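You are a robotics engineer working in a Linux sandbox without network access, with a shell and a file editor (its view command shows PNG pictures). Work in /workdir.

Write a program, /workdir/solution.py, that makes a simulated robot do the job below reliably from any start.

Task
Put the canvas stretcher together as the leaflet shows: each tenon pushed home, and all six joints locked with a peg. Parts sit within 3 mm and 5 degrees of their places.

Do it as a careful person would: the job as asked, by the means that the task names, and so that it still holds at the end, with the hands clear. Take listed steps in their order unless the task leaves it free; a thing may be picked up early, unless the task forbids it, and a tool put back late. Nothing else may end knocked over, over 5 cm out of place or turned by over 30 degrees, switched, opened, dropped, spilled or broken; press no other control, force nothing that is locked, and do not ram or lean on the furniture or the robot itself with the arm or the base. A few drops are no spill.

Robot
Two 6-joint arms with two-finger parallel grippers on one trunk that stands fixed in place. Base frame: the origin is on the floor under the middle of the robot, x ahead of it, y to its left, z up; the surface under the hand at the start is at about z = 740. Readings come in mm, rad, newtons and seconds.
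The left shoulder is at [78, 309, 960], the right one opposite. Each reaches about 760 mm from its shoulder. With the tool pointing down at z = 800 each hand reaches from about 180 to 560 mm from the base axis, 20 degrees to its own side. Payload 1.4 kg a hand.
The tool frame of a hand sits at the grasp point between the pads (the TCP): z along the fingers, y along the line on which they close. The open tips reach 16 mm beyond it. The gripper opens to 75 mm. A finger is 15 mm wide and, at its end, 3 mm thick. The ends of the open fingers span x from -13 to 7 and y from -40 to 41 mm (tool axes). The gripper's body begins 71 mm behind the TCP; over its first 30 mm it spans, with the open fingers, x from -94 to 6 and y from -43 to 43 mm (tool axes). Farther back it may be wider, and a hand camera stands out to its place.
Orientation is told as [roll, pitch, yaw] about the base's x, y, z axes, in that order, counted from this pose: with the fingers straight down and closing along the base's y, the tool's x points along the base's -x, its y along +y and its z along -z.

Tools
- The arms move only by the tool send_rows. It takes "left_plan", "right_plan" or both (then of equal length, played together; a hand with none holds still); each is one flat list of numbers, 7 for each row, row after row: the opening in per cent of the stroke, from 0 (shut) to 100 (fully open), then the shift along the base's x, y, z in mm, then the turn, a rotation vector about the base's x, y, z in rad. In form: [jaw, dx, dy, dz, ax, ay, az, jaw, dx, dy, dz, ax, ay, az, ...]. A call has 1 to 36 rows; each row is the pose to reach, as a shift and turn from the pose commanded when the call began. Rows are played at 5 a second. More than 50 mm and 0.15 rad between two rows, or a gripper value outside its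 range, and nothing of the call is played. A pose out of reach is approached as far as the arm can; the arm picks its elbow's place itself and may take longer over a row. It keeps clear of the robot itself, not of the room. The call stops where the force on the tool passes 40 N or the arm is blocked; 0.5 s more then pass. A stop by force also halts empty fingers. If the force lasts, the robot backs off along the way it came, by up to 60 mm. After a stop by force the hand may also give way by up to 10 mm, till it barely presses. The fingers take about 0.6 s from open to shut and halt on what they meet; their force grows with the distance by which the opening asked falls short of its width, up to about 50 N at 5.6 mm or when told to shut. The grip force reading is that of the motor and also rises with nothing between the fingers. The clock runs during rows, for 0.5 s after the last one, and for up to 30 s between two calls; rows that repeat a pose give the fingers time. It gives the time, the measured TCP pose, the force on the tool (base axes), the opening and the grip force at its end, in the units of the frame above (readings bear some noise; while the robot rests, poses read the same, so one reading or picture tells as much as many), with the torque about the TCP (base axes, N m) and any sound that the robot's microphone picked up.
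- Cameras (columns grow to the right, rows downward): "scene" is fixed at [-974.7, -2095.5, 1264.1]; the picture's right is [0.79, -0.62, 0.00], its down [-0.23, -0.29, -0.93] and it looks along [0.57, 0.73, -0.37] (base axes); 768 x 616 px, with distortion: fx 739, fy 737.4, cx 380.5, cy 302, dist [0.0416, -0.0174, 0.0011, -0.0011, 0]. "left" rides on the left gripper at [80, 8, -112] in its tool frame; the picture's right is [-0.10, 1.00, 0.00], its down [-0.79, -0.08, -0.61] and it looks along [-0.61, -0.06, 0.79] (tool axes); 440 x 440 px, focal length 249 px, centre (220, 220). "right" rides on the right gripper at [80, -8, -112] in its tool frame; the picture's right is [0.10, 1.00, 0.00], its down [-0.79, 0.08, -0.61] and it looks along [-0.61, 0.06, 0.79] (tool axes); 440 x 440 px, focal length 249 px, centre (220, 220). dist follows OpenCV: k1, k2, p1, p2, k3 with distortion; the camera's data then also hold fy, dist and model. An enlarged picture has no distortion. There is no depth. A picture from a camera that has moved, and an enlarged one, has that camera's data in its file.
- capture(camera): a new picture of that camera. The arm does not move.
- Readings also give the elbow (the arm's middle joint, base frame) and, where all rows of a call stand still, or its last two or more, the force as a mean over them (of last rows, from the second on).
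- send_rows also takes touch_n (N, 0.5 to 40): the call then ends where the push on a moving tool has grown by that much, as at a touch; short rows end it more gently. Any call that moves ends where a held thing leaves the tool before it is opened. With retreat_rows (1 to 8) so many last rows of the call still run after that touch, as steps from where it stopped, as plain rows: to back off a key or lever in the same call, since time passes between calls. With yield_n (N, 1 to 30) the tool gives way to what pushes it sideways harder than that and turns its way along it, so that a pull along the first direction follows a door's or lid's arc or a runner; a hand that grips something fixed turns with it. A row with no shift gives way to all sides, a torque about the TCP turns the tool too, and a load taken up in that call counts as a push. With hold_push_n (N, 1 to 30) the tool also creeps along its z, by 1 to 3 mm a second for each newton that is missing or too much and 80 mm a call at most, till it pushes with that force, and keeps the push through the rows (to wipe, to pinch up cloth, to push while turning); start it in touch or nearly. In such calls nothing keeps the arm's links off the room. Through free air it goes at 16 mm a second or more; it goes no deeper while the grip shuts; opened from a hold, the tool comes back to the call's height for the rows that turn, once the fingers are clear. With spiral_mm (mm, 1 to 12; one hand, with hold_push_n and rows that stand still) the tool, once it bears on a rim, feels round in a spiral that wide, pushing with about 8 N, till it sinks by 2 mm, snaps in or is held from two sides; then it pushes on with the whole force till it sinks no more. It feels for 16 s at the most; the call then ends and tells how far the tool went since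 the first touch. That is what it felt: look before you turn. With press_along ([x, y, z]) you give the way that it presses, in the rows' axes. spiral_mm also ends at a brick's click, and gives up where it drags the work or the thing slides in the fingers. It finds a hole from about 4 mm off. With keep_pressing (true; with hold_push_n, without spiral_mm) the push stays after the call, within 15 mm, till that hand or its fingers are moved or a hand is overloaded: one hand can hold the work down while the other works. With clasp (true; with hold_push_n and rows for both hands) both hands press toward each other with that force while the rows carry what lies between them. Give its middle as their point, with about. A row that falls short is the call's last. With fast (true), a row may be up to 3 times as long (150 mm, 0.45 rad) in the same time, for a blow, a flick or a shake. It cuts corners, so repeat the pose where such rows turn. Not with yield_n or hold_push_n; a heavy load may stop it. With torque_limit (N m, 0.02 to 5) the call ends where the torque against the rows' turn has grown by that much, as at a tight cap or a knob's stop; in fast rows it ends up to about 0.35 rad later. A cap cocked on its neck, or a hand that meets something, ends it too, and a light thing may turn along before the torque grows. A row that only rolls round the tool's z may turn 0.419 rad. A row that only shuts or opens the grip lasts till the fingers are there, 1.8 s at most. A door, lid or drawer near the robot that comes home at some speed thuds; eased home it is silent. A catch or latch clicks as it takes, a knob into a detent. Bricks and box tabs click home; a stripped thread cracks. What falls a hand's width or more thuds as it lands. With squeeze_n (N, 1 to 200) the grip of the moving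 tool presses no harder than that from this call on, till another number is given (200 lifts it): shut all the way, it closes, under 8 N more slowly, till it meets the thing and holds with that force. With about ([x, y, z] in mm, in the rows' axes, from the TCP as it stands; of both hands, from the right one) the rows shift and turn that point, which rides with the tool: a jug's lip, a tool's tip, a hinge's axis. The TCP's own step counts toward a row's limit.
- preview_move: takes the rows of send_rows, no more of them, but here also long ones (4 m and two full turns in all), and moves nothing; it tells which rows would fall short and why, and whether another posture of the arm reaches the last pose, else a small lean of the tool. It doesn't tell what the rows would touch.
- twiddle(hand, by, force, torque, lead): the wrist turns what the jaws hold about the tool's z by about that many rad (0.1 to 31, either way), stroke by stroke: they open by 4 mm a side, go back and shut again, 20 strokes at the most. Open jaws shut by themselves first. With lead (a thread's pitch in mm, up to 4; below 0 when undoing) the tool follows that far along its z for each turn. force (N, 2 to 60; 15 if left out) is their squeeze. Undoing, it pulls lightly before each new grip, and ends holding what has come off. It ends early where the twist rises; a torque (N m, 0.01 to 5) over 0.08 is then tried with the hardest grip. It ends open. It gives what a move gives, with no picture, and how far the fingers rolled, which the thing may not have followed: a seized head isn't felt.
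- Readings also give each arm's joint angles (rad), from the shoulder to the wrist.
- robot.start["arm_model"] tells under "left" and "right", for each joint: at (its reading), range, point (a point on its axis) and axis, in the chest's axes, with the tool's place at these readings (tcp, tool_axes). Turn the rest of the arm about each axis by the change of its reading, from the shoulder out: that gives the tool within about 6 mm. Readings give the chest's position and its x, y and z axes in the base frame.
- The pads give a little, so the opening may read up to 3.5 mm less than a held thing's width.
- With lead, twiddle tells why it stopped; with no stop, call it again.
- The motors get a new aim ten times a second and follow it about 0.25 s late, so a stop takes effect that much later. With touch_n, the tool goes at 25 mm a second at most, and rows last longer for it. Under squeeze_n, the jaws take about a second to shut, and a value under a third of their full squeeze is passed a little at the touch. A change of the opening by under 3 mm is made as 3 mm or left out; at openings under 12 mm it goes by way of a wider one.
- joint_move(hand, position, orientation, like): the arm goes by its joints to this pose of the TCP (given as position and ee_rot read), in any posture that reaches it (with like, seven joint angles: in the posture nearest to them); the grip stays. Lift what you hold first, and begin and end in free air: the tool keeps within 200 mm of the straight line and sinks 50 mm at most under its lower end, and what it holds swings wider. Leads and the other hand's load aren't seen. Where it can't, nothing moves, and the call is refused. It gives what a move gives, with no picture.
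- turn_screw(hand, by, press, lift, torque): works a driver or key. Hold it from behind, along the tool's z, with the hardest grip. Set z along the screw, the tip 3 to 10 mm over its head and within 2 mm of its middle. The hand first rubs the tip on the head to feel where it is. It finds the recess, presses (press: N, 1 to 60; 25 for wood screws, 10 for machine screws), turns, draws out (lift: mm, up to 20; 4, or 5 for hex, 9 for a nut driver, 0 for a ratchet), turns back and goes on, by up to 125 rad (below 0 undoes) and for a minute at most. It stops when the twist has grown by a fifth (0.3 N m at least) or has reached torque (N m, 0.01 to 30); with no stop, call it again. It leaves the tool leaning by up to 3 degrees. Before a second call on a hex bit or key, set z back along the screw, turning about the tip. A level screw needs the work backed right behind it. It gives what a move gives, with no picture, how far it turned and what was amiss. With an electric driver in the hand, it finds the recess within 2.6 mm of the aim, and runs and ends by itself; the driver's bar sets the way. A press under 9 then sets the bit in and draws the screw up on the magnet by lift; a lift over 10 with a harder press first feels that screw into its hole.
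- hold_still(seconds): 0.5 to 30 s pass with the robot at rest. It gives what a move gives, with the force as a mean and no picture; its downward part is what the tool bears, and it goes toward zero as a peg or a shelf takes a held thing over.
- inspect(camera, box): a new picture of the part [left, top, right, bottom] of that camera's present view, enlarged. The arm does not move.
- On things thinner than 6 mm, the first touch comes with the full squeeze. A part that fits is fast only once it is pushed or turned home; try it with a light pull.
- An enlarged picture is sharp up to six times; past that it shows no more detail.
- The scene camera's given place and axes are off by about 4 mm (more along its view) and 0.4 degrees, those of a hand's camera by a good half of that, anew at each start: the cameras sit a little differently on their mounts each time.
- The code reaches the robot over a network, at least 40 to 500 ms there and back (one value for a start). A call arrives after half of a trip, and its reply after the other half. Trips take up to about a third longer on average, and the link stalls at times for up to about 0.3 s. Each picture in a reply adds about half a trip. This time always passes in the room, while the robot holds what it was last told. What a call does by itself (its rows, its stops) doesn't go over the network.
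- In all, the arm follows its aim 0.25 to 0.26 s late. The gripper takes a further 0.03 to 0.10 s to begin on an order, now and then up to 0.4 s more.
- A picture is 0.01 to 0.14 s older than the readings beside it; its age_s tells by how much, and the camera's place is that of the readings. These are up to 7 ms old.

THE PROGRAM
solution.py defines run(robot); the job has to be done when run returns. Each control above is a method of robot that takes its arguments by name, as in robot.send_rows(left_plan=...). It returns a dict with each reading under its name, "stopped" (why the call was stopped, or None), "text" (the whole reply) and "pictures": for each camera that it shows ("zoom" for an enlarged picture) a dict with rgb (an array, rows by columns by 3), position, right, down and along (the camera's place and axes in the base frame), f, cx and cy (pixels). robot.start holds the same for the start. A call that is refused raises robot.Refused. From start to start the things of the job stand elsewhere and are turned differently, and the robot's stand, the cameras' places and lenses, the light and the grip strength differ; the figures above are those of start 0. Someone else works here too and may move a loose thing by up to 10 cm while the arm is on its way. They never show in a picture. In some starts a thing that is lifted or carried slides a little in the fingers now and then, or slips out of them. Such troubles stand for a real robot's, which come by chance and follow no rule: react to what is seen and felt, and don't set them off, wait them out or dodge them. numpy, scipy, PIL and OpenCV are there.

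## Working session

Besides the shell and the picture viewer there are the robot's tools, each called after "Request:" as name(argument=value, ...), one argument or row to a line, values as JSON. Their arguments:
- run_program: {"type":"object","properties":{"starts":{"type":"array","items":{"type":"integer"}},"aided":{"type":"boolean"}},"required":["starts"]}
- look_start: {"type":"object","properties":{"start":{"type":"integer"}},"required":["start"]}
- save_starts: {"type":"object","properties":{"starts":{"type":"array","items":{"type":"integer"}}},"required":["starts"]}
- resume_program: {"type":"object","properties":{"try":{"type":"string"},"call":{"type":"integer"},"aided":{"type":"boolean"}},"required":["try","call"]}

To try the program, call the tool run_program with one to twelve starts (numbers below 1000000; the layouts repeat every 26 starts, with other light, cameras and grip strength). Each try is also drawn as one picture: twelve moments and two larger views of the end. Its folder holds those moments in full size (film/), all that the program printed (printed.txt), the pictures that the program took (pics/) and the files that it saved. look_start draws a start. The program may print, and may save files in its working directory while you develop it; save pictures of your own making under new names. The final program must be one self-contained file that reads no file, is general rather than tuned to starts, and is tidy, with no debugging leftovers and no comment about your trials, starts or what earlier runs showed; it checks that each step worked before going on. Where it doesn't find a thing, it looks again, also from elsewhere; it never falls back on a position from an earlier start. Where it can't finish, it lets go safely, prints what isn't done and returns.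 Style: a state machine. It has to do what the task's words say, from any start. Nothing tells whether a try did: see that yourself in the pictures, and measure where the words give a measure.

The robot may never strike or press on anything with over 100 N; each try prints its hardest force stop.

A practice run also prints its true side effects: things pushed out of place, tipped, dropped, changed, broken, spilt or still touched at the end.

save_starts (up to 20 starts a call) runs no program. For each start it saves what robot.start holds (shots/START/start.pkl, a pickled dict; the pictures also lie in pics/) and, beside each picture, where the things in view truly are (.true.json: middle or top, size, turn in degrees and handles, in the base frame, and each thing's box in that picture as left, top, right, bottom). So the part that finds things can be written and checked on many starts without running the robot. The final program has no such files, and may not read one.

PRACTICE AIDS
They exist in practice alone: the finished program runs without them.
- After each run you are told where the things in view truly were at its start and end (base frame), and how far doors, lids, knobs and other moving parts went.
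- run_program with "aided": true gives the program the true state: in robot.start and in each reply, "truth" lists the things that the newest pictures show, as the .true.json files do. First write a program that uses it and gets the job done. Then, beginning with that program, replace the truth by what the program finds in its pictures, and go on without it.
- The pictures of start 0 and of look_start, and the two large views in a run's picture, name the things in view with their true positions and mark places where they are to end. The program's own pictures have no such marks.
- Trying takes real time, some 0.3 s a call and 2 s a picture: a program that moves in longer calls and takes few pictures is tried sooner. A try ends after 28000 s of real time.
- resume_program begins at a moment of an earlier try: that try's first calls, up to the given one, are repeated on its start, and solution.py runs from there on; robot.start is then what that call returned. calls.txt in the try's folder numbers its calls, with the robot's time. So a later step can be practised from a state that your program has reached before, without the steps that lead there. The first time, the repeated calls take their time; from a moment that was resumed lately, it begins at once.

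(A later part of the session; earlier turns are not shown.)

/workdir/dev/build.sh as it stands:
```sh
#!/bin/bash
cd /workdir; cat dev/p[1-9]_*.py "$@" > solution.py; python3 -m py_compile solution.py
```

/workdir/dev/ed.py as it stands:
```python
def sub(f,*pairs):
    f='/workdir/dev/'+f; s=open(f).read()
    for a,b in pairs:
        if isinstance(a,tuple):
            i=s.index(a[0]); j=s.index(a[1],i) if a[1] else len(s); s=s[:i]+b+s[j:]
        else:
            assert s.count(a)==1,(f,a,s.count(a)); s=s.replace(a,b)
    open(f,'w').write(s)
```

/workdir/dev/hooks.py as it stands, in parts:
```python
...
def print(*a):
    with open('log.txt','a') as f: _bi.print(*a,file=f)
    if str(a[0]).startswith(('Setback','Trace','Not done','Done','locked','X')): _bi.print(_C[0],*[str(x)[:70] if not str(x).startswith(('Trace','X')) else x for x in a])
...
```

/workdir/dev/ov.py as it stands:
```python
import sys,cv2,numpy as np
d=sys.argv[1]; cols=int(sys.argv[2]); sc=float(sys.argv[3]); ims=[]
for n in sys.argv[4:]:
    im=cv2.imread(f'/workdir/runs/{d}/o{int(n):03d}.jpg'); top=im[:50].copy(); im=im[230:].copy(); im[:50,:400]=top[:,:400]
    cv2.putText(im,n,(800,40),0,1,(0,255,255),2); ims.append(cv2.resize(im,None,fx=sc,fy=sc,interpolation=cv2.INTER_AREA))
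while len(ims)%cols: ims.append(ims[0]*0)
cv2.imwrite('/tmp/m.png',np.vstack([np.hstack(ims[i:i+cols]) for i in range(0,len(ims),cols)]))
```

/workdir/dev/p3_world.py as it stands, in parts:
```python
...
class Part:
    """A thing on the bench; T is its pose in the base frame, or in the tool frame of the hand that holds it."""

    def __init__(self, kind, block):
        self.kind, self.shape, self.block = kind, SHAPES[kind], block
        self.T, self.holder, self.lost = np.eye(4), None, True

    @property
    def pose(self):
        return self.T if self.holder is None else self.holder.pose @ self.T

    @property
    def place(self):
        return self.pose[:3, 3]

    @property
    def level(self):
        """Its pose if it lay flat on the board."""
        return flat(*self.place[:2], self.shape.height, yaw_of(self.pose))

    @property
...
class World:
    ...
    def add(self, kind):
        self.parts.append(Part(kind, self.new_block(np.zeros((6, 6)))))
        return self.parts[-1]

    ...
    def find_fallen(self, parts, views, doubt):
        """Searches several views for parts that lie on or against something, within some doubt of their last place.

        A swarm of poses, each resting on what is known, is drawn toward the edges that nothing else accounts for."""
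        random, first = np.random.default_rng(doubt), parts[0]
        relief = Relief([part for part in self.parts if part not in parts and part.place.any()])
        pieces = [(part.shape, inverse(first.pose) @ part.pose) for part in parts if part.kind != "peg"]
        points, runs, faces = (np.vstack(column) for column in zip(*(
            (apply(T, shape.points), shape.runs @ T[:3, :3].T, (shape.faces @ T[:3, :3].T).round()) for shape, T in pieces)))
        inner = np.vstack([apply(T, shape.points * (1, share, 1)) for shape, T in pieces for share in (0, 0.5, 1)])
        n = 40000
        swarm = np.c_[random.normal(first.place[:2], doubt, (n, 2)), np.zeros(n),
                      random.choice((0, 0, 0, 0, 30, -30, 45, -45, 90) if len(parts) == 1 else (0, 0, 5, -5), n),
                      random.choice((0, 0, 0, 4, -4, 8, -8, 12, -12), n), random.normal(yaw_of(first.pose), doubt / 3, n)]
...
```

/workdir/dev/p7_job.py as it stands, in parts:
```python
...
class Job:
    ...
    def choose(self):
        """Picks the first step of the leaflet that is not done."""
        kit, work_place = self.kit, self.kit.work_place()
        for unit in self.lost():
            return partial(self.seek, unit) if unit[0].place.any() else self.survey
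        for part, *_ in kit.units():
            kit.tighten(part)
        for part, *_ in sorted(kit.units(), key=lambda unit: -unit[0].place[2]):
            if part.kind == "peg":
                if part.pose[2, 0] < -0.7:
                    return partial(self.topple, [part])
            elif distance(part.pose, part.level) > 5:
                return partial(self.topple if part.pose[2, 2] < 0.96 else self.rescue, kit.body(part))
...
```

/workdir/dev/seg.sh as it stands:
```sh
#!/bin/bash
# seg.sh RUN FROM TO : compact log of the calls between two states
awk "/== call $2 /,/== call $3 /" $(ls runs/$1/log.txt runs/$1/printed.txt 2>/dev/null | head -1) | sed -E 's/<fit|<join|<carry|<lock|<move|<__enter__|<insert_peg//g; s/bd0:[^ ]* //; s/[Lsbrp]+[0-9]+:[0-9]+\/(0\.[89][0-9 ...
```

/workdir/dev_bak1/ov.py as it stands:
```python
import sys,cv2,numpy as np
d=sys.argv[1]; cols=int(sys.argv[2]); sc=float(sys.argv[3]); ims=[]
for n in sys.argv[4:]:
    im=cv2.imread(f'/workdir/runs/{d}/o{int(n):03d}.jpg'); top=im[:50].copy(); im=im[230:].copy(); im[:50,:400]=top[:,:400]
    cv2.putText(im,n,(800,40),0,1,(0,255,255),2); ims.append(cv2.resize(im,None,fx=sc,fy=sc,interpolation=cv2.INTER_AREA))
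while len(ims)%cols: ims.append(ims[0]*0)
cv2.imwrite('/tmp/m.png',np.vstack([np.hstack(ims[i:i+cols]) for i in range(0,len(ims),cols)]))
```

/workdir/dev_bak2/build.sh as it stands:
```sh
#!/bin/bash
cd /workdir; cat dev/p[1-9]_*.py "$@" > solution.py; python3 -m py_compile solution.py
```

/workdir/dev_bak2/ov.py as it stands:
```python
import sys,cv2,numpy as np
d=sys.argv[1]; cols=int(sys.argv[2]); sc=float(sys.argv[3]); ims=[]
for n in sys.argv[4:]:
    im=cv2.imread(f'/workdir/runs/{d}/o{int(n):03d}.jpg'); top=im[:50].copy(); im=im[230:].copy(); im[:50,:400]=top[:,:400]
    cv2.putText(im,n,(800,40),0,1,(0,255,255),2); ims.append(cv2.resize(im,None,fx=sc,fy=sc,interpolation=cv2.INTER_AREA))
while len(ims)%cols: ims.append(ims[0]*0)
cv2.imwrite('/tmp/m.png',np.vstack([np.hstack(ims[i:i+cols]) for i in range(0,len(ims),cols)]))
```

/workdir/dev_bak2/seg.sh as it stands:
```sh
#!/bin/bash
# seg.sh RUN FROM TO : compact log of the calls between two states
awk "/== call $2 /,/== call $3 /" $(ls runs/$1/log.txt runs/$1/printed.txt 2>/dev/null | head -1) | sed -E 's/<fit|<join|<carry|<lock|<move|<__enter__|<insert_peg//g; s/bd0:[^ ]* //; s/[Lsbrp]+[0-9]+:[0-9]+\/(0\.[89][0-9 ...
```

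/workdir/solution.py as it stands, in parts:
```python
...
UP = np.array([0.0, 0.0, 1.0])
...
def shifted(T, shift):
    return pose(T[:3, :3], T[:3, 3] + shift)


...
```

Request:
run_program(
  starts=[5,7,9,11,13,15],
  aided=true,
)

```text
start 5: the program ran to its end; ended at 8 s after 3 calls; force stops 0; side effects: none; picture: runs/027_start5/film.png
truly, at the start (base frame, mm): long stretcher bar middle [445.0, 88.0, 761.0], turned -92.0 degrees; long stretcher bar middle [569.0, 339.0, 761.0], turned 178.0 degrees; short stretcher bar middle [551.0, -141.0, 761.0], turned -92.0 degrees; short stretcher bar middle [548.0, -226.0, 761.0], turned -92.0 degrees; narrow cross brace middle [572.0, 429.0, 761.0], turned -92.0 degrees; locking peg middle [420.0, -301.0, 768.0], turned -92.0 degrees; locking peg middle [470.0, -303.0, 768.0], turned -92.0 degrees; locking peg middle [520.0, -305.0, 768.0], turned -92.0 degrees; locking peg middle [570.0, -307.0, 768.0], turned -92.0 degrees; locking peg middle [620.0, -308.0, 768.0], turned -92.0 degrees; locking peg middle [670.0, -310.0, 768.0], turned -92.0 degrees
truly, at the end (base frame, mm): long stretcher bar middle [445.0, 88.0, 761.0], turned -92.0 degrees; long stretcher bar middle [569.0, 339.0, 761.0], turned 178.0 degrees; short stretcher bar middle [551.0, -141.0, 761.0], turned -92.0 degrees; short stretcher bar middle [548.0, -226.0, 761.0], turned -92.0 degrees; narrow cross brace middle [572.0, 429.0, 761.0], turned -92.0 degrees; locking peg middle [420.0, -301.0, 768.0], turned -92.0 degrees; locking peg middle [470.0, -303.0, 768.0], turned -92.0 degrees; locking peg middle [520.0, -305.0, 768.0], turned -92.0 degrees; locking peg middle [570.0, -307.0, 768.0], turned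 -92.0 degrees; locking peg middle [620.0, -308.0, 768.0], turned -92.0 degrees; locking peg middle [670.0, -310.0, 768.0], turned -92.0 degrees; stretcher work board middle [559.0, 84.0, 755.0], turned -92.0 degrees
3 Traceback (most recent call last):
  File "solution.py", line 1937, in run
    if _STATE is None: return Job(rb).run()
                              ~~~~~~~~~~~^^
  File "solution.py", line 1565, in run
    state = state()
  File "solution.py", line 1903, in w
    return f(s,*((a) if name!='choose' else ()))
  File "solution.py", line 1606, in survey
    self.search(arm)
    ~~~~~~~~~~~^^^^^
  File "solution.py", line 1583, in search
    if kit.board.lost and world.find_flat(arm, picture, [kit.board]):
                          ~~~~~~~~~~~~~~~^^^^^^^^^^^^^^^^^^^^^^^^^^^
  File "solution.py", line 700, in find_flat
    places = [shifted(T, UP * first.shape.height) for T in places] + [first.level] * (first.lost and first.place.any())
                                                                     ~~~~~~~~~~~~~~^~~~~~~~~~~~~~~~~~~~~~~~~~~~~~~~~~~~
TypeError: can't multiply sequence by non-int of type 'numpy.bool'

start 7: the program ran to its end; ended at 7 s after 3 calls; force stops 0; side effects: none; picture: runs/027_start7/film.png
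truly, at the start (base frame, mm): long stretcher bar middle [446.0, 44.0, 761.0], turned -92.0 degrees; long stretcher bar middle [570.0, 295.0, 761.0], turned 178.0 degrees; short stretcher bar middle [553.0, -185.0, 761.0], turned -92.0 degrees; short stretcher bar middle [550.0, -270.0, 761.0], turned -92.0 degrees; narrow cross brace middle [573.0, 385.0, 761.0], turned -92.0 degrees; locking peg middle [422.0, -345.0, 768.0], turned -92.0 degrees; locking peg middle [622.0, -352.0, 768.0], turned -92.0 degrees; locking peg middle [672.0, -354.0, 768.0], turned -92.0 degrees
truly, at the end (base frame, mm): long stretcher bar middle [446.0, 44.0, 761.0], turned -92.0 degrees; long stretcher bar middle [570.0, 295.0, 761.0], turned 178.0 degrees; short stretcher bar middle [553.0, -185.0, 761.0], turned -92.0 degrees; short stretcher bar middle [550.0, -270.0, 761.0], turned -92.0 degrees; narrow cross brace middle [573.0, 385.0, 761.0], turned -92.0 degrees; locking peg middle [422.0, -345.0, 768.0], turned -92.0 degrees; locking peg middle [472.0, -347.0, 768.0], turned -92.0 degrees; locking peg middle [522.0, -349.0, 768.0], turned -92.0 degrees; locking peg middle [572.0, -350.0, 768.0], turned -92.0 degrees; locking peg middle [622.0, -352.0, 768.0], turned -92.0 degrees; locking peg middle [672.0, -354.0, 768.0], turned -92.0 degrees; stretcher work board middle [561.0, 40.0, 755.0], turned -92.0 degrees
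3 Traceback (most recent call last):
  File "solution.py", line 1937, in run
    if _STATE is None: return Job(rb).run()
                              ~~~~~~~~~~~^^
  File "solution.py", line 1565, in run
    state = state()
  File "solution.py", line 1903, in w
    return f(s,*((a) if name!='choose' else ()))
  File "solution.py", line 1606, in survey
    self.search(arm)
    ~~~~~~~~~~~^^^^^
  File "solution.py", line 1583, in search
    if kit.board.lost and world.find_flat(arm, picture, [kit.board]):
                          ~~~~~~~~~~~~~~~^^^^^^^^^^^^^^^^^^^^^^^^^^^
  File "solution.py", line 700, in find_flat
    places = [shifted(T, UP * first.shape.height) for T in places] + [first.level] * (first.lost and first.place.any())
                                                                     ~~~~~~~~~~~~~~^~~~~~~~~~~~~~~~~~~~~~~~~~~~~~~~~~~~
TypeError: can't multiply sequence by non-int of type 'numpy.bool'

start 9: the program ran to its end; ended at 7 s after 3 calls; force stops 0; side effects: none; picture: runs/027_start9/film.png
truly, at the start (base frame, mm): long stretcher bar middle [447.0, 66.0, 761.0], turned -92.0 degrees; long stretcher bar middle [570.0, 317.0, 761.0], turned 178.0 degrees; short stretcher bar middle [555.0, -163.0, 761.0], turned -92.0 degrees; short stretcher bar middle [553.0, -248.0, 761.0], turned -92.0 degrees; narrow cross brace middle [573.0, 407.0, 761.0], turned -92.0 degrees; locking peg middle [675.0, -332.0, 768.0], turned -92.0 degrees
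truly, at the end (base frame, mm): long stretcher bar middle [447.0, 66.0, 761.0], turned -92.0 degrees; long stretcher bar middle [570.0, 317.0, 761.0], turned 178.0 degrees; short stretcher bar middle [555.0, -163.0, 761.0], turned -92.0 degrees; short stretcher bar middle [553.0, -248.0, 761.0], turned -92.0 degrees; narrow cross brace middle [573.0, 407.0, 761.0], turned -92.0 degrees; locking peg middle [425.0, -324.0, 768.0], turned -92.0 degrees; locking peg middle [475.0, -326.0, 768.0], turned -92.0 degrees; locking peg middle [525.0, -327.0, 768.0], turned -92.0 degrees; locking peg middle [575.0, -329.0, 768.0], turned -92.0 degrees; locking peg middle [625.0, -330.0, 768.0], turned -92.0 degrees; locking peg middle [675.0, -332.0, 768.0], turned -92.0 degrees; stretcher work board middle [562.0, 62.0, 755.0], turned -92.0 degrees
3 Traceback (most recent call last):
  File "solution.py", line 1937, in run
    if _STATE is None: return Job(rb).run()
                              ~~~~~~~~~~~^^
  File "solution.py", line 1565, in run
    state = state()
  File "solution.py", line 1903, in w
    return f(s,*((a) if name!='choose' else ()))
  File "solution.py", line 1606, in survey
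    self.search(arm)
    ~~~~~~~~~~~^^^^^
  File "solution.py", line 1583, in search
    if kit.board.lost and world.find_flat(arm, picture, [kit.board]):
                          ~~~~~~~~~~~~~~~^^^^^^^^^^^^^^^^^^^^^^^^^^^
  File "solution.py", line 700, in find_flat
    places = [shifted(T, UP * first.shape.height) for T in places] + [first.level] * (first.lost and first.place.any())
                                                                     ~~~~~~~~~~~~~~^~~~~~~~~~~~~~~~~~~~~~~~~~~~~~~~~~~~
TypeError: can't multiply sequence by non-int of type 'numpy.bool'

start 11: the program ran to its end; ended at 6 s after 3 calls; force stops 0; side effects: none; picture: runs/027_start11/film.png
truly, at the start (base frame, mm): long stretcher bar middle [453.0, 41.0, 761.0], turned -90.0 degrees; long stretcher bar middle [568.0, 296.0, 761.0], turned -180.0 degrees; short stretcher bar middle [569.0, -184.0, 761.0], turned -90.0 degrees; short stretcher bar middle [569.0, -269.0, 761.0], turned -90.0 degrees; narrow cross brace middle [568.0, 386.0, 761.0], turned -90.0 degrees; locking peg middle [444.0, -349.0, 768.0], turned -90.0 degrees; locking peg middle [494.0, -349.0, 768.0], turned -90.0 degrees; locking peg middle [544.0, -349.0, 768.0], turned -90.0 degrees; locking peg middle [594.0, -349.0, 768.0], turned -90.0 degrees; locking peg middle [644.0, -349.0, 768.0], turned -90.0 degrees; locking peg middle [694.0, -349.0, 768.0], turned -90.0 degrees
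truly, at the end (base frame, mm): long stretcher bar middle [453.0, 41.0, 761.0], turned -90.0 degrees; long stretcher bar middle [568.0, 296.0, 761.0], turned -180.0 degrees; short stretcher bar middle [569.0, -184.0, 761.0], turned -90.0 degrees; short stretcher bar middle [569.0, -269.0, 761.0], turned -90.0 degrees; narrow cross brace middle [568.0, 386.0, 761.0], turned -90.0 degrees; locking peg middle [444.0, -349.0, 768.0], turned -90.0 degrees; locking peg middle [494.0, -349.0, 768.0], turned -90.0 degrees; locking peg middle [544.0, -349.0, 768.0], turned -90.0 degrees; locking peg middle [594.0, -349.0, 768.0], turned -90.0 degrees; locking peg middle [644.0, -349.0, 768.0], turned -90.0 degrees; locking peg middle [694.0, -349.0, 768.0], turned -90.0 degrees; stretcher work board middle [568.0, 41.0, 755.0], turned -90.0 degrees
3 Traceback (most recent call last):
  File "solution.py", line 1937, in run
    if _STATE is None: return Job(rb).run()
                              ~~~~~~~~~~~^^
  File "solution.py", line 1565, in run
    state = state()
  File "solution.py", line 1903, in w
    return f(s,*((a) if name!='choose' else ()))
  File "solution.py", line 1606, in survey
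    self.search(arm)
    ~~~~~~~~~~~^^^^^
  File "solution.py", line 1583, in search
    if kit.board.lost and world.find_flat(arm, picture, [kit.board]):
                          ~~~~~~~~~~~~~~~^^^^^^^^^^^^^^^^^^^^^^^^^^^
  File "solution.py", line 700, in find_flat
    places = [shifted(T, UP * first.shape.height) for T in places] + [first.level] * (first.lost and first.place.any())
                                                                     ~~~~~~~~~~~~~~^~~~~~~~~~~~~~~~~~~~~~~~~~~~~~~~~~~~
TypeError: can't multiply sequence by non-int of type 'numpy.bool'

start 13: the program ran to its end; ended at 6 s after 3 calls; force stops 0; side effects: none; picture: runs/027_start13/film.png
truly, at the start (base frame, mm): long stretcher bar middle [454.0, 39.0, 761.0], turned -91.0 degrees; long stretcher bar middle [574.0, 292.0, 761.0], turned 179.0 degrees; short stretcher bar middle [564.0, -188.0, 761.0], turned -91.0 degrees; short stretcher bar middle [562.0, -273.0, 761.0], turned -91.0 degrees; narrow cross brace middle [576.0, 382.0, 761.0], turned -91.0 degrees; locking peg middle [536.0, -353.0, 768.0], turned -91.0 degrees; locking peg middle [586.0, -354.0, 768.0], turned -91.0 degrees; locking peg middle [636.0, -355.0, 768.0], turned -91.0 degrees; locking peg middle [686.0, -356.0, 768.0], turned -91.0 degrees
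truly, at the end (base frame, mm): long stretcher bar middle [454.0, 39.0, 761.0], turned -91.0 degrees; long stretcher bar middle [574.0, 292.0, 761.0], turned 179.0 degrees; short stretcher bar middle [564.0, -188.0, 761.0], turned -91.0 degrees; short stretcher bar middle [562.0, -273.0, 761.0], turned -91.0 degrees; narrow cross brace middle [576.0, 382.0, 761.0], turned -91.0 degrees; locking peg middle [436.0, -351.0, 768.0], turned -91.0 degrees; locking peg middle [486.0, -352.0, 768.0], turned -91.0 degrees; locking peg middle [536.0, -353.0, 768.0], turned -91.0 degrees; locking peg middle [586.0, -354.0, 768.0], turned -91.0 degrees; locking peg middle [636.0, -355.0, 768.0], turned -91.0 degrees; locking peg middle [686.0, -356.0, 768.0], turned -91.0 degrees; stretcher work board middle [569.0, 37.0, 755.0], turned -91.0 degrees
3 Traceback (most recent call last):
  File "solution.py", line 1937, in run
    if _STATE is None: return Job(rb).run()
                              ~~~~~~~~~~~^^
  File "solution.py", line 1565, in run
    state = state()
  File "solution.py", line 1903, in w
    return f(s,*((a) if name!='choose' else ()))
  File "solution.py", line 1606, in survey
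    self.search(arm)
    ~~~~~~~~~~~^^^^^
  File "solution.py", line 1583, in search
    if kit.board.lost and world.find_flat(arm, picture, [kit.board]):
                          ~~~~~~~~~~~~~~~^^^^^^^^^^^^^^^^^^^^^^^^^^^
  File "solution.py", line 700, in find_flat
    places = [shifted(T, UP * first.shape.height) for T in places] + [first.level] * (first.lost and first.place.any())
                                                                     ~~~~~~~~~~~~~~^~~~~~~~~~~~~~~~~~~~~~~~~~~~~~~~~~~~
TypeError: can't multiply sequence by non-int of type 'numpy.bool'

start 15: the program ran to its end; ended at 6 s after 3 calls; force stops 0; side effects: none; picture: runs/027_start15/film.png
truly, at the start (base frame, mm): long stretcher bar middle [450.0, 40.0, 761.0], turned -92.0 degrees; long stretcher bar middle [573.0, 291.0, 761.0], turned 178.0 degrees; short stretcher bar middle [558.0, -189.0, 761.0], turned -92.0 degrees; short stretcher bar middle [555.0, -274.0, 761.0], turned -92.0 degrees; narrow cross brace middle [576.0, 381.0, 761.0], turned -92.0 degrees; locking peg middle [428.0, -350.0, 768.0], turned -92.0 degrees; locking peg middle [478.0, -351.0, 768.0], turned -92.0 degrees; locking peg middle [528.0, -353.0, 768.0], turned -92.0 degrees; locking peg middle [578.0, -355.0, 768.0], turned -92.0 degrees; locking peg middle [628.0, -356.0, 768.0], turned -92.0 degrees; locking peg middle [677.0, -358.0, 768.0], turned -92.0 degrees
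truly, at the end (base frame, mm): long stretcher bar middle [450.0, 40.0, 761.0], turned -92.0 degrees; long stretcher bar middle [573.0, 291.0, 761.0], turned 178.0 degrees; short stretcher bar middle [558.0, -189.0, 761.0], turned -92.0 degrees; short stretcher bar middle [555.0, -274.0, 761.0], turned -92.0 degrees; narrow cross brace middle [576.0, 381.0, 761.0], turned -92.0 degrees; locking peg middle [428.0, -350.0, 768.0], turned -92.0 degrees; locking peg middle [478.0, -351.0, 768.0], turned -92.0 degrees; locking peg middle [528.0, -353.0, 768.0], turned -92.0 degrees; locking peg middle [578.0, -355.0, 768.0], turned -92.0 degrees; locking peg middle [628.0, -356.0, 768.0], turned -92.0 degrees; locking peg middle [677.0, -358.0, 768.0], turned -92.0 degrees; stretcher work board middle [565.0, 36.0, 755.0], turned -92.0 degrees
3 Traceback (most recent call last):
  File "solution.py", line 1937, in run
    if _STATE is None: return Job(rb).run()
                              ~~~~~~~~~~~^^
  File "solution.py", line 1565, in run
    state = state()
  File "solution.py", line 1903, in w
    return f(s,*((a) if name!='choose' else ()))
  File "solution.py", line 1606, in survey
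    self.search(arm)
    ~~~~~~~~~~~^^^^^
  File "solution.py", line 1583, in search
    if kit.board.lost and world.find_flat(arm, picture, [kit.board]):
                          ~~~~~~~~~~~~~~~^^^^^^^^^^^^^^^^^^^^^^^^^^^
  File "solution.py", line 700, in find_flat
    places = [shifted(T, UP * first.shape.height) for T in places] + [first.level] * (first.lost and first.place.any())
                                                                     ~~~~~~~~~~~~~~^~~~~~~~~~~~~~~~~~~~~~~~~~~~~~~~~~~~
TypeError: can't multiply sequence by non-int of type 'numpy.bool'
```

```bash
cd /workdir && python3 - <<'E'
import sys; sys.path.insert(0,'/workdir/dev')
from ed import sub
sub('p3_world.py',("""        places = [shifted(T, UP * first.shape.height) for T in places] + [first.level] * (first.lost and first.place.any())
""","""        places = [shifted(T, UP * first.shape.height) for T in places]
        if first.lost and first.seen:
            places.append(first.level)
"""),("part not in parts and part.place.any()","part not in parts and part.seen"),
('''    @property
    def level(self):''','''    @property
    def seen(self):
        return self.place.any()

    @property
    def level(self):'''))
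sub('p7_job.py',("if unit[0].place.any() else","if unit[0].seen else"))
E
cat > dev/lint.py <<'E'
import ast,sys,builtins,re
src=open('/workdir/solution.py').read(); t=ast.parse(src)
defined=set(dir(builtins))
for n in ast.walk(t):
    if isinstance(n,(ast.FunctionDef,ast.ClassDef)): defined.add(n.name)
    elif isinstance(n,ast.Name) and isinstance(n.ctx,ast.Store): defined.add(n.id)
    elif isinstance(n,ast.arg): defined.add(n.arg)
    elif isinstance(n,ast.alias): defined.add((n.asname or n.name).split('.')[0])
    elif isinstance(n,ast.ExceptHandler) and n.name: defined.add(n.name)
print('undefined',{n.id for n in ast.walk(t) if isinstance(n,ast.Name) and n.id not in defined})
words=re.findall(r'\w+',src); from collections import Counter; c=Counter(words)
print('used once',[d for d in defined-set(dir(builtins)) if c[d]==1])
attrs={n.attr for n in ast.walk(t) if isinstance(n,ast.Attribute) and isinstance(n.ctx,ast.Load)}
st={n.attr for n in ast.walk(t) if isinstance(n,ast.Attribute) and isinstance(n.ctx,ast.Store)}
print('attrs?',sorted(a for a in attrs-st-defined if not any(hasattr(m,a) for m in (__import__('numpy'),__import__('cv2'),__import__('numpy').ndarray,list,str,dict,__import__('numpy').linalg))))
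print('long',[i+1 for i,l in enumerate(src.splitlines()) if len(l)>130], 'lines',len(src.splitlines()))
E
dev/build.sh && python3 dev/lint.py; dev/build.sh dev/dbg.py dev/hooks.py dev/x6.py
```

```text
undefined set()
used once []
attrs? ['Refused', '_replace', 'as_euler', 'as_matrix', 'as_rotvec', 'capture', 'choice', 'default_rng', 'from_euler', 'from_matrix', 'hold', 'query', 'send_rows', 'stop']
long [977] lines 1812
```

Request:
run_program(
  starts=[5,7],
  aided=true,
)

```text
start 5: the program ran to its end; ended at 49 s after 14 calls; force stops 0; side effects: none; picture: runs/028_start5/film.png
truly, at the start (base frame, mm): long stretcher bar middle [445.0, 88.0, 761.0], turned -92.0 degrees; long stretcher bar middle [569.0, 339.0, 761.0], turned 178.0 degrees; short stretcher bar middle [551.0, -141.0, 761.0], turned -92.0 degrees; short stretcher bar middle [548.0, -226.0, 761.0], turned -92.0 degrees; narrow cross brace middle [572.0, 429.0, 761.0], turned -92.0 degrees; locking peg middle [420.0, -301.0, 768.0], turned -92.0 degrees; locking peg middle [470.0, -303.0, 768.0], turned -92.0 degrees; locking peg middle [520.0, -305.0, 768.0], turned -92.0 degrees; locking peg middle [570.0, -307.0, 768.0], turned -92.0 degrees; locking peg middle [620.0, -308.0, 768.0], turned -92.0 degrees; locking peg middle [670.0, -310.0, 768.0], turned -92.0 degrees
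truly, at the end (base frame, mm): long stretcher bar middle [445.0, 88.0, 761.0], turned -92.0 degrees; long stretcher bar middle [569.0, 339.0, 761.0], turned 178.0 degrees; short stretcher bar middle [551.0, -141.0, 761.0], turned -92.0 degrees; short stretcher bar middle [548.0, -226.0, 761.0], turned -92.0 degrees; narrow cross brace middle [572.0, 429.0, 761.0], turned -92.0 degrees; locking peg middle [420.0, -301.0, 768.0], turned -92.0 degrees; locking peg middle [470.0, -303.0, 768.0], turned -92.0 degrees; locking peg middle [520.0, -305.0, 768.0], turned -92.0 degrees; locking peg middle [570.0, -307.0, 768.0], turned -92.0 degrees; locking peg middle [620.0, -308.0, 768.0], turned -92.0 degrees; locking peg middle [670.0, -310.0, 768.0], turned -92.0 degrees; stretcher work board middle [559.0, 84.0, 755.0], turned -92.0 degrees; stretcher leaflet middle [870.0, 60.0, 873.0], turned -90.0 degrees
14 X drag from [434.1 89.7 761.0 | -0.0 0.0 -91.6]
14 Traceback (most recent call last):
  File "solution.py", line 1943, in run
    if _STATE is None: return Job(rb).run()
                              ~~~~~~~~~~~^^
  File "solution.py", line 1571, in run
    state = state()
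  File "solution.py", line 1901, in w
    elif isinstance(x,np.ndarray): d.append(show(x))
                                            ~~~~^^^
  File "solution.py", line 1838, in show
    return '[%.1f %.1f %.1f | %.1f %.1f %.1f]'%(*T[:3,3],*Rotation.from_matrix(T[:3,:3]).as_euler('xyz',degrees=True))
                                                 ~^^^^^^
IndexError: too many indices for array: array is 1-dimensional, but 2 were indexed

start 7: the program ran to its end; ended at 52 s after 14 calls; force stops 0; side effects: none; picture: runs/028_start7/film.png
truly, at the start (base frame, mm): long stretcher bar middle [446.0, 44.0, 761.0], turned -92.0 degrees; long stretcher bar middle [570.0, 295.0, 761.0], turned 178.0 degrees; short stretcher bar middle [553.0, -185.0, 761.0], turned -92.0 degrees; short stretcher bar middle [550.0, -270.0, 761.0], turned -92.0 degrees; narrow cross brace middle [573.0, 385.0, 761.0], turned -92.0 degrees; locking peg middle [422.0, -345.0, 768.0], turned -92.0 degrees; locking peg middle [622.0, -352.0, 768.0], turned -92.0 degrees; locking peg middle [672.0, -354.0, 768.0], turned -92.0 degrees
truly, at the end (base frame, mm): long stretcher bar middle [446.0, 44.0, 761.0], turned -92.0 degrees; long stretcher bar middle [570.0, 295.0, 761.0], turned 178.0 degrees; short stretcher bar middle [553.0, -185.0, 761.0], turned -92.0 degrees; short stretcher bar middle [550.0, -270.0, 761.0], turned -92.0 degrees; narrow cross brace middle [573.0, 385.0, 761.0], turned -92.0 degrees; locking peg middle [422.0, -345.0, 768.0], turned -92.0 degrees; locking peg middle [472.0, -347.0, 768.0], turned -92.0 degrees; locking peg middle [522.0, -349.0, 768.0], turned -92.0 degrees; locking peg middle [572.0, -350.0, 768.0],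 turned -92.0 degrees; locking peg middle [622.0, -352.0, 768.0], turned -92.0 degrees; locking peg middle [672.0, -354.0, 768.0], turned -92.0 degrees; stretcher work board middle [561.0, 40.0, 755.0], turned -92.0 degrees; stretcher leaflet middle [870.0, 60.0, 873.0], turned -90.0 degrees
14 X drag from [455.6 39.6 761.0 | 0.0 -0.0 -92.6]
14 Traceback (most recent call last):
  File "solution.py", line 1943, in run
    if _STATE is None: return Job(rb).run()
                              ~~~~~~~~~~~^^
  File "solution.py", line 1571, in run
    state = state()
  File "solution.py", line 1901, in w
    elif isinstance(x,np.ndarray): d.append(show(x))
                                            ~~~~^^^
  File "solution.py", line 1838, in show
    return '[%.1f %.1f %.1f | %.1f %.1f %.1f]'%(*T[:3,3],*Rotation.from_matrix(T[:3,:3]).as_euler('xyz',degrees=True))
                                                 ~^^^^^^
IndexError: too many indices for array: array is 1-dimensional, but 2 were indexed
```

```bash
cd /workdir && sed -i 's/elif isinstance(x,np.ndarray): d.append(show(x))/elif isinstance(x,np.ndarray) and x.ndim==2: d.append(show(x))/' dev/hooks.py && dev/build.sh dev/dbg.py dev/hooks.py dev/x6.py
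```

```text
(no output)
```

Request:
run_program(
  starts=[5,7],
  aided=true,
)

```text
start 5: the program ran to its end; ended at 402 s after 143 calls; force stops 0; side effects: none; picture: runs/029_start5/film.png
truly, at the start (base frame, mm): long stretcher bar middle [445.0, 88.0, 761.0], turned -92.0 degrees; long stretcher bar middle [569.0, 339.0, 761.0], turned 178.0 degrees; short stretcher bar middle [551.0, -141.0, 761.0], turned -92.0 degrees; short stretcher bar middle [548.0, -226.0, 761.0], turned -92.0 degrees; narrow cross brace middle [572.0, 429.0, 761.0], turned -92.0 degrees; locking peg middle [420.0, -301.0, 768.0], turned -92.0 degrees; locking peg middle [470.0, -303.0, 768.0], turned -92.0 degrees; locking peg middle [520.0, -305.0, 768.0], turned -92.0 degrees; locking peg middle [570.0, -307.0, 768.0], turned -92.0 degrees; locking peg middle [620.0, -308.0, 768.0], turned -92.0 degrees; locking peg middle [670.0, -310.0, 768.0], turned -92.0 degrees
truly, at the end (base frame, mm): long stretcher bar middle [448.0, 88.0, 761.0], turned -92.0 degrees; long stretcher bar middle [521.0, 48.0, 761.0], turned 88.0 degrees; short stretcher bar middle [505.0, -226.0, 779.0], turned -127.0 degrees; short stretcher bar middle [489.0, -194.0, 761.0], turned -92.0 degrees; narrow cross brace middle [572.0, 429.0, 761.0], turned -92.0 degrees; locking peg middle [420.0, -301.0, 768.0], turned -92.0 degrees; locking peg middle [470.0, -303.0, 768.0], turned -92.0 degrees; locking peg middle [520.0, -305.0, 768.0], turned -92.0 degrees; locking peg middle [571.0, -306.0, 768.0], turned -103.0 degrees; locking peg middle [620.0, -308.0, 768.0], turned -92.0 degrees; locking peg middle [670.0, -310.0, 768.0], turned -92.0 degrees; stretcher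 work board middle [559.0, 84.0, 755.0], turned -92.0 degrees
14 X drag from [434.2 89.7 761.0 | -0.0 0.0 -91.6]
21 X  state L1 lost 
23 X  state L1 [437.4 89.2 761.0 | 0.0 -0.0 -91.5] ([438.1, 90.9, 761.0], -92.0, 0, [752.0, 770.0])
23 X drop s4 edge s3 [402.4 -24.1 761.0 | 0.0 -0.0 -90.4]
28 Setback: the short bar is not where it was
29 X  state L1 [437.1 89.1 761.0 | 0.0 -0.0 -91.6] ([437.8, 90.8, 761.0], -92.0, 0, [752.0, 770.0])
31 X  state L1 [437.1 89.1 761.0 | 0.0 -0.0 -91.6] ([437.7, 90.8, 761.0], -92.0, 0, [752.0, 770.0])
31 X drop L2 edge s3 [403.8 -46.2 761.0 | -0.0 0.0 97.0]
47 X  state L2 lost 
54 X fallen1 truth ([415.4, -40.5, 779.0], 98.0, 0, [770.0, 788.0])
54 X   est 25 [416.7 -42.5 779.4 | -0.8 -0.0 98.4] 0.498
54 X  state L2 [416.7 -42.5 779.4 | -0.8 -0.0 98.4] ([415.4, -40.5, 779.0], 98.0, 0, [770.0, 788.0])
56 X  state L2 [416.2 -41.5 779.5 | -0.1 -0.6 99.1] ([415.9, -40.9, 779.0], 98.0, 0, [770.0, 788.0])
58 X  state L2 [415.8 -41.9 779.6 | -0.0 -0.1 98.8] ([415.7, -40.6, 779.0], 98.0, 0, [770.0, 788.0])
78 X  state L2 [508.1 45.6 761.0 | 0.0 -0.0 88.6] ([508.9, 46.2, 761.0], 88.0, 0, [752.0, 770.0])
78 X drop L2 along s3 [508.5 -141.6 761.0 | 0.0 -0.0 -1.6]
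94 X  state L2 lost 
100 X fallen2 truth ([520.9, -128.7, 779.0], -2.0, 0, [770.0, 788.0])
100 X   est 25 [521.9 -128.8 779.3 | 0.1 -0.1 -1.5] 0.486
100 X  state L2 [521.9 -128.8 779.3 | 0.1 -0.1 -1.5] ([520.9, -128.7, 779.0], -2.0, 0, [770.0, 788.0])
102 X  state L2 [521.9 -128.9 779.4 | 0.6 -0.0 -1.4] ([520.9, -128.4, 779.0], -2.0, 0, [770.0, 788.0])
121 X  state L2 [509.2 49.2 761.0 | -0.0 0.0 88.4] ([511.3, 50.2, 761.0], 88.0, 0, [752.0, 770.0])
121 X drop s3 cross s4 [509.3 -217.8 761.0 | -0.0 0.0 140.4]
136 X  state s3 lost 
142 X fallen3 truth ([494.7, -223.7, 779.0], -127.0, 0, [770.0, 788.0])
142 X   est 25 [495.5 -223.3 779.1 | -0.4 -0.1 143.3] 0.304
142 X  state s3 [495.5 -223.3 779.1 | -0.4 -0.1 143.3] ([494.7, -223.7, 779.0], -127.0, 0, [770.0, 788.0])
142 Setback: no way to put the short bar aside
142 X  state s3 [495.5 -223.3 779.1 | -0.4 -0.1 143.3] ([494.7, -223.7, 779.0], -127.0, 0, [770.0, 788.0])
142 Setback: no way to put the short bar aside
143 locked 0

start 7: the program ran to its end; ended at 547 s after 190 calls; force stops 0; side effects: none; picture: runs/029_start7/film.png
truly, at the start (base frame, mm): long stretcher bar middle [446.0, 44.0, 761.0], turned -92.0 degrees; long stretcher bar middle [570.0, 295.0, 761.0], turned 178.0 degrees; short stretcher bar middle [553.0, -185.0, 761.0], turned -92.0 degrees; short stretcher bar middle [550.0, -270.0, 761.0], turned -92.0 degrees; narrow cross brace middle [573.0, 385.0, 761.0], turned -92.0 degrees; locking peg middle [422.0, -345.0, 768.0], turned -92.0 degrees; locking peg middle [622.0, -352.0, 768.0], turned -92.0 degrees; locking peg middle [672.0, -354.0, 768.0], turned -92.0 degrees
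truly, at the end (base frame, mm): long stretcher bar middle [406.0, -23.0, 761.0], turned 62.0 degrees; long stretcher bar middle [570.0, 295.0, 761.0], turned 178.0 degrees; short stretcher bar middle [553.0, -185.0, 761.0], turned -92.0 degrees; short stretcher bar middle [602.0, 78.0, 761.0], turned 28.0 degrees; narrow cross brace middle [522.0, 3.0, 761.0], turned 178.0 degrees; locking peg middle [422.0, -345.0, 768.0], turned -92.0 degrees; locking peg middle [472.0, -347.0, 768.0], turned -92.0 degrees; locking peg middle [522.0, -349.0, 768.0], turned -92.0 degrees; locking peg middle [572.0, -350.0, 768.0], turned -92.0 degrees; locking peg middle [622.0, -352.0, 768.0], turned -92.0 degrees; locking peg middle [672.0, -354.0, 768.0], turned -92.0 degrees
14 X drag from [454.9 39.6 761.0 | -0.0 -0.0 -92.6]
21 X  state L1 lost 
23 X  state L1 [478.1 39.2 761.0 | 0.0 0.0 -92.9] ([477.7, 37.9, 761.0], -92.0, 0, [752.0, 770.0])
23 X drop br5 cross L2 [649.7 288.9 761.0 | 0.0 0.0 -132.8]
38 X  state br5 lost 
44 X fallen1 truth ([644.7, 276.5, 779.0], -42.0, 0, [770.0, 788.0])
44 X   est 25 [648.4 276.4 779.4 | -2.0 0.3 -132.5] 0.332
44 X  state br5 [648.4 276.4 779.4 | -2.0 0.3 -132.5] ([644.7, 276.5, 779.0], -42.0, 0, [770.0, 788.0])
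63 X  state br5 [606.5 -7.9 761.0 | -0.0 0.0 117.2] ([606.4, -7.6, 761.0], -152.0, 0, [752.0, 770.0])
63 X drop br5 edge s3 [411.4 -55.6 761.0 | 0.0 -0.0 69.4]
80 X  state br5 lost 
84 X  state br5 [416.9 -58.7 761.0 | 0.0 -0.0 74.7] ([416.4, -61.5, 761.0], 166.0, 0, [752.0, 770.0])
84 X drop br5 cross s3 [529.7 -221.7 761.0 | -0.0 0.0 113.0]
99 X  state br5 lost 
105 X fallen2 truth ([516.5, -219.4, 779.0], -156.0, 0, [770.0, 788.0])
105 X   est 25 [513.3 -219.3 779.4 | -1.1 0.1 112.6] 0.302
105 X  state br5 [513.3 -219.3 779.4 | -1.1 0.1 112.6] ([516.5, -219.4, 779.0], -156.0, 0, [770.0, 788.0])
124 X  state br5 [529.8 -3.1 761.0 | 0.0 -0.0 87.0] ([531.5, -3.1, 761.0], 178.0, 0, [752.0, 770.0])
124 X drop L1 edge s3 [403.9 -35.3 761.0 | 0.0 -0.0 59.6]
140 X  state L1 lost 
142 X  state L1 [415.1 -28.0 761.0 | -0.0 0.0 61.1] ([415.0, -29.5, 761.0], 62.0, 0, [752.0, 770.0])
142 X drop s3 along L1 [417.9 13.6 761.0 | -0.0 0.0 64.8]
158 X  state s3 lost 
166 X fallen3 truth ([421.5, -3.4, 779.0], -25.0, 0, [770.0, 788.0])
166 X   est 25 [421.2 -1.9 779.5 | -1.0 0.1 64.5] 0.282
166 X  state s3 [421.2 -1.9 779.5 | -1.0 0.1 64.5] ([421.5, -3.4, 779.0], -25.0, 0, [770.0, 788.0])
168 X  state s3 [420.4 -0.7 780.3 | -0.4 0.1 64.2] ([421.4, -3.5, 779.0], -25.0, 0, [770.0, 788.0])
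188 X  state s3 [612.2 69.2 761.0 | 0.0 0.0 117.1] ([610.6, 71.7, 761.0], 28.0, 0, [752.0, 770.0])
190 locked 0
```

```bash
cd /workdir; dev/seg.sh 029_start5 14 23; dev/seg.sh 029_start5 142 143; sed -n 15,23p runs/029_start5/calls.txt; python3 dev/ov.py 029_start5 3 0.6 7 8 9 58 59 60; grep -c . runs/029_start5/log.txt; ls runs/029_start5 | grep "^o" | tail -1
```

```text
== call 14 t 48 choose
X drag from [434.2 89.7 761.0 | -0.0 0.0 -91.6]
== call 14 t 48 drag L1+0[434.2 89.7 761.0 | -0.0 0.0 -91.6] [27.99 -0.79 -0.  ]
  7 L rake<drag 
  8 L rake<drag 
== call 21 t 67 choose
X  state L1 lost 
== call 21 t 67 seek L1+0[448.4 89.4 761.0 | 0.0 0.0 -91.7]
  9 L search<seek 
     found L1 [437.4 89.2 761.0 | 0.0 -0.0 -91.5] 187 1.00
== call 23 t 72 choose
== call 142 t 388 choose
X  state s3 [495.5 -223.3 779.1 | -0.4 -0.1 143.3] ([494.7, -223.7, 779.0], -127.0, 0, [770.0, 788.0])
== call 142 t 388 rescue s3+0[495.5 -223.3 779.1 | -0.4 -0.1 143.3]
Setback: no way to put the short bar aside
== call 142 t 388 recover
== call 142 t 388 choose
X  state s3 [495.5 -223.3 779.1 | -0.4 -0.1 143.3] ([494.7, -223.7, 779.0], -127.0, 0, [770.0, 788.0])
== call 142 t 388 rescue s3+0[495.5 -223.3 779.1 | -0.4 -0.1 143.3]
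Setback: no way to put the short bar aside
== call 142 t 388 finish
locked 0
15 52.1 s send_rows
16 52.5 s capture
17 56.8 s send_rows
18 57.2 s capture
19 64.2 s send_rows
20 65.9 s send_rows
21 67.3 s send_rows
22 71.8 s send_rows
23 72.2 s capture
154
o058.jpg[ WARN:0@0.032] global loadsave.cpp:275 findDecoder imread_('/workdir/runs/029_start5/o059.jpg'): can't open/read file: check file path/integrity
Traceback (most recent call last):
  File "/workdir/dev/ov.py", line 4, in <module>
    im=cv2.imread(f'/workdir/runs/{d}/o{int(n):03d}.jpg'); top=im[:50].copy(); im=im[230:].copy(); im[:50,:400]=top[:,:400]
                                                               ~~^^^^^
TypeError: 'NoneType' object is not subscriptable
```

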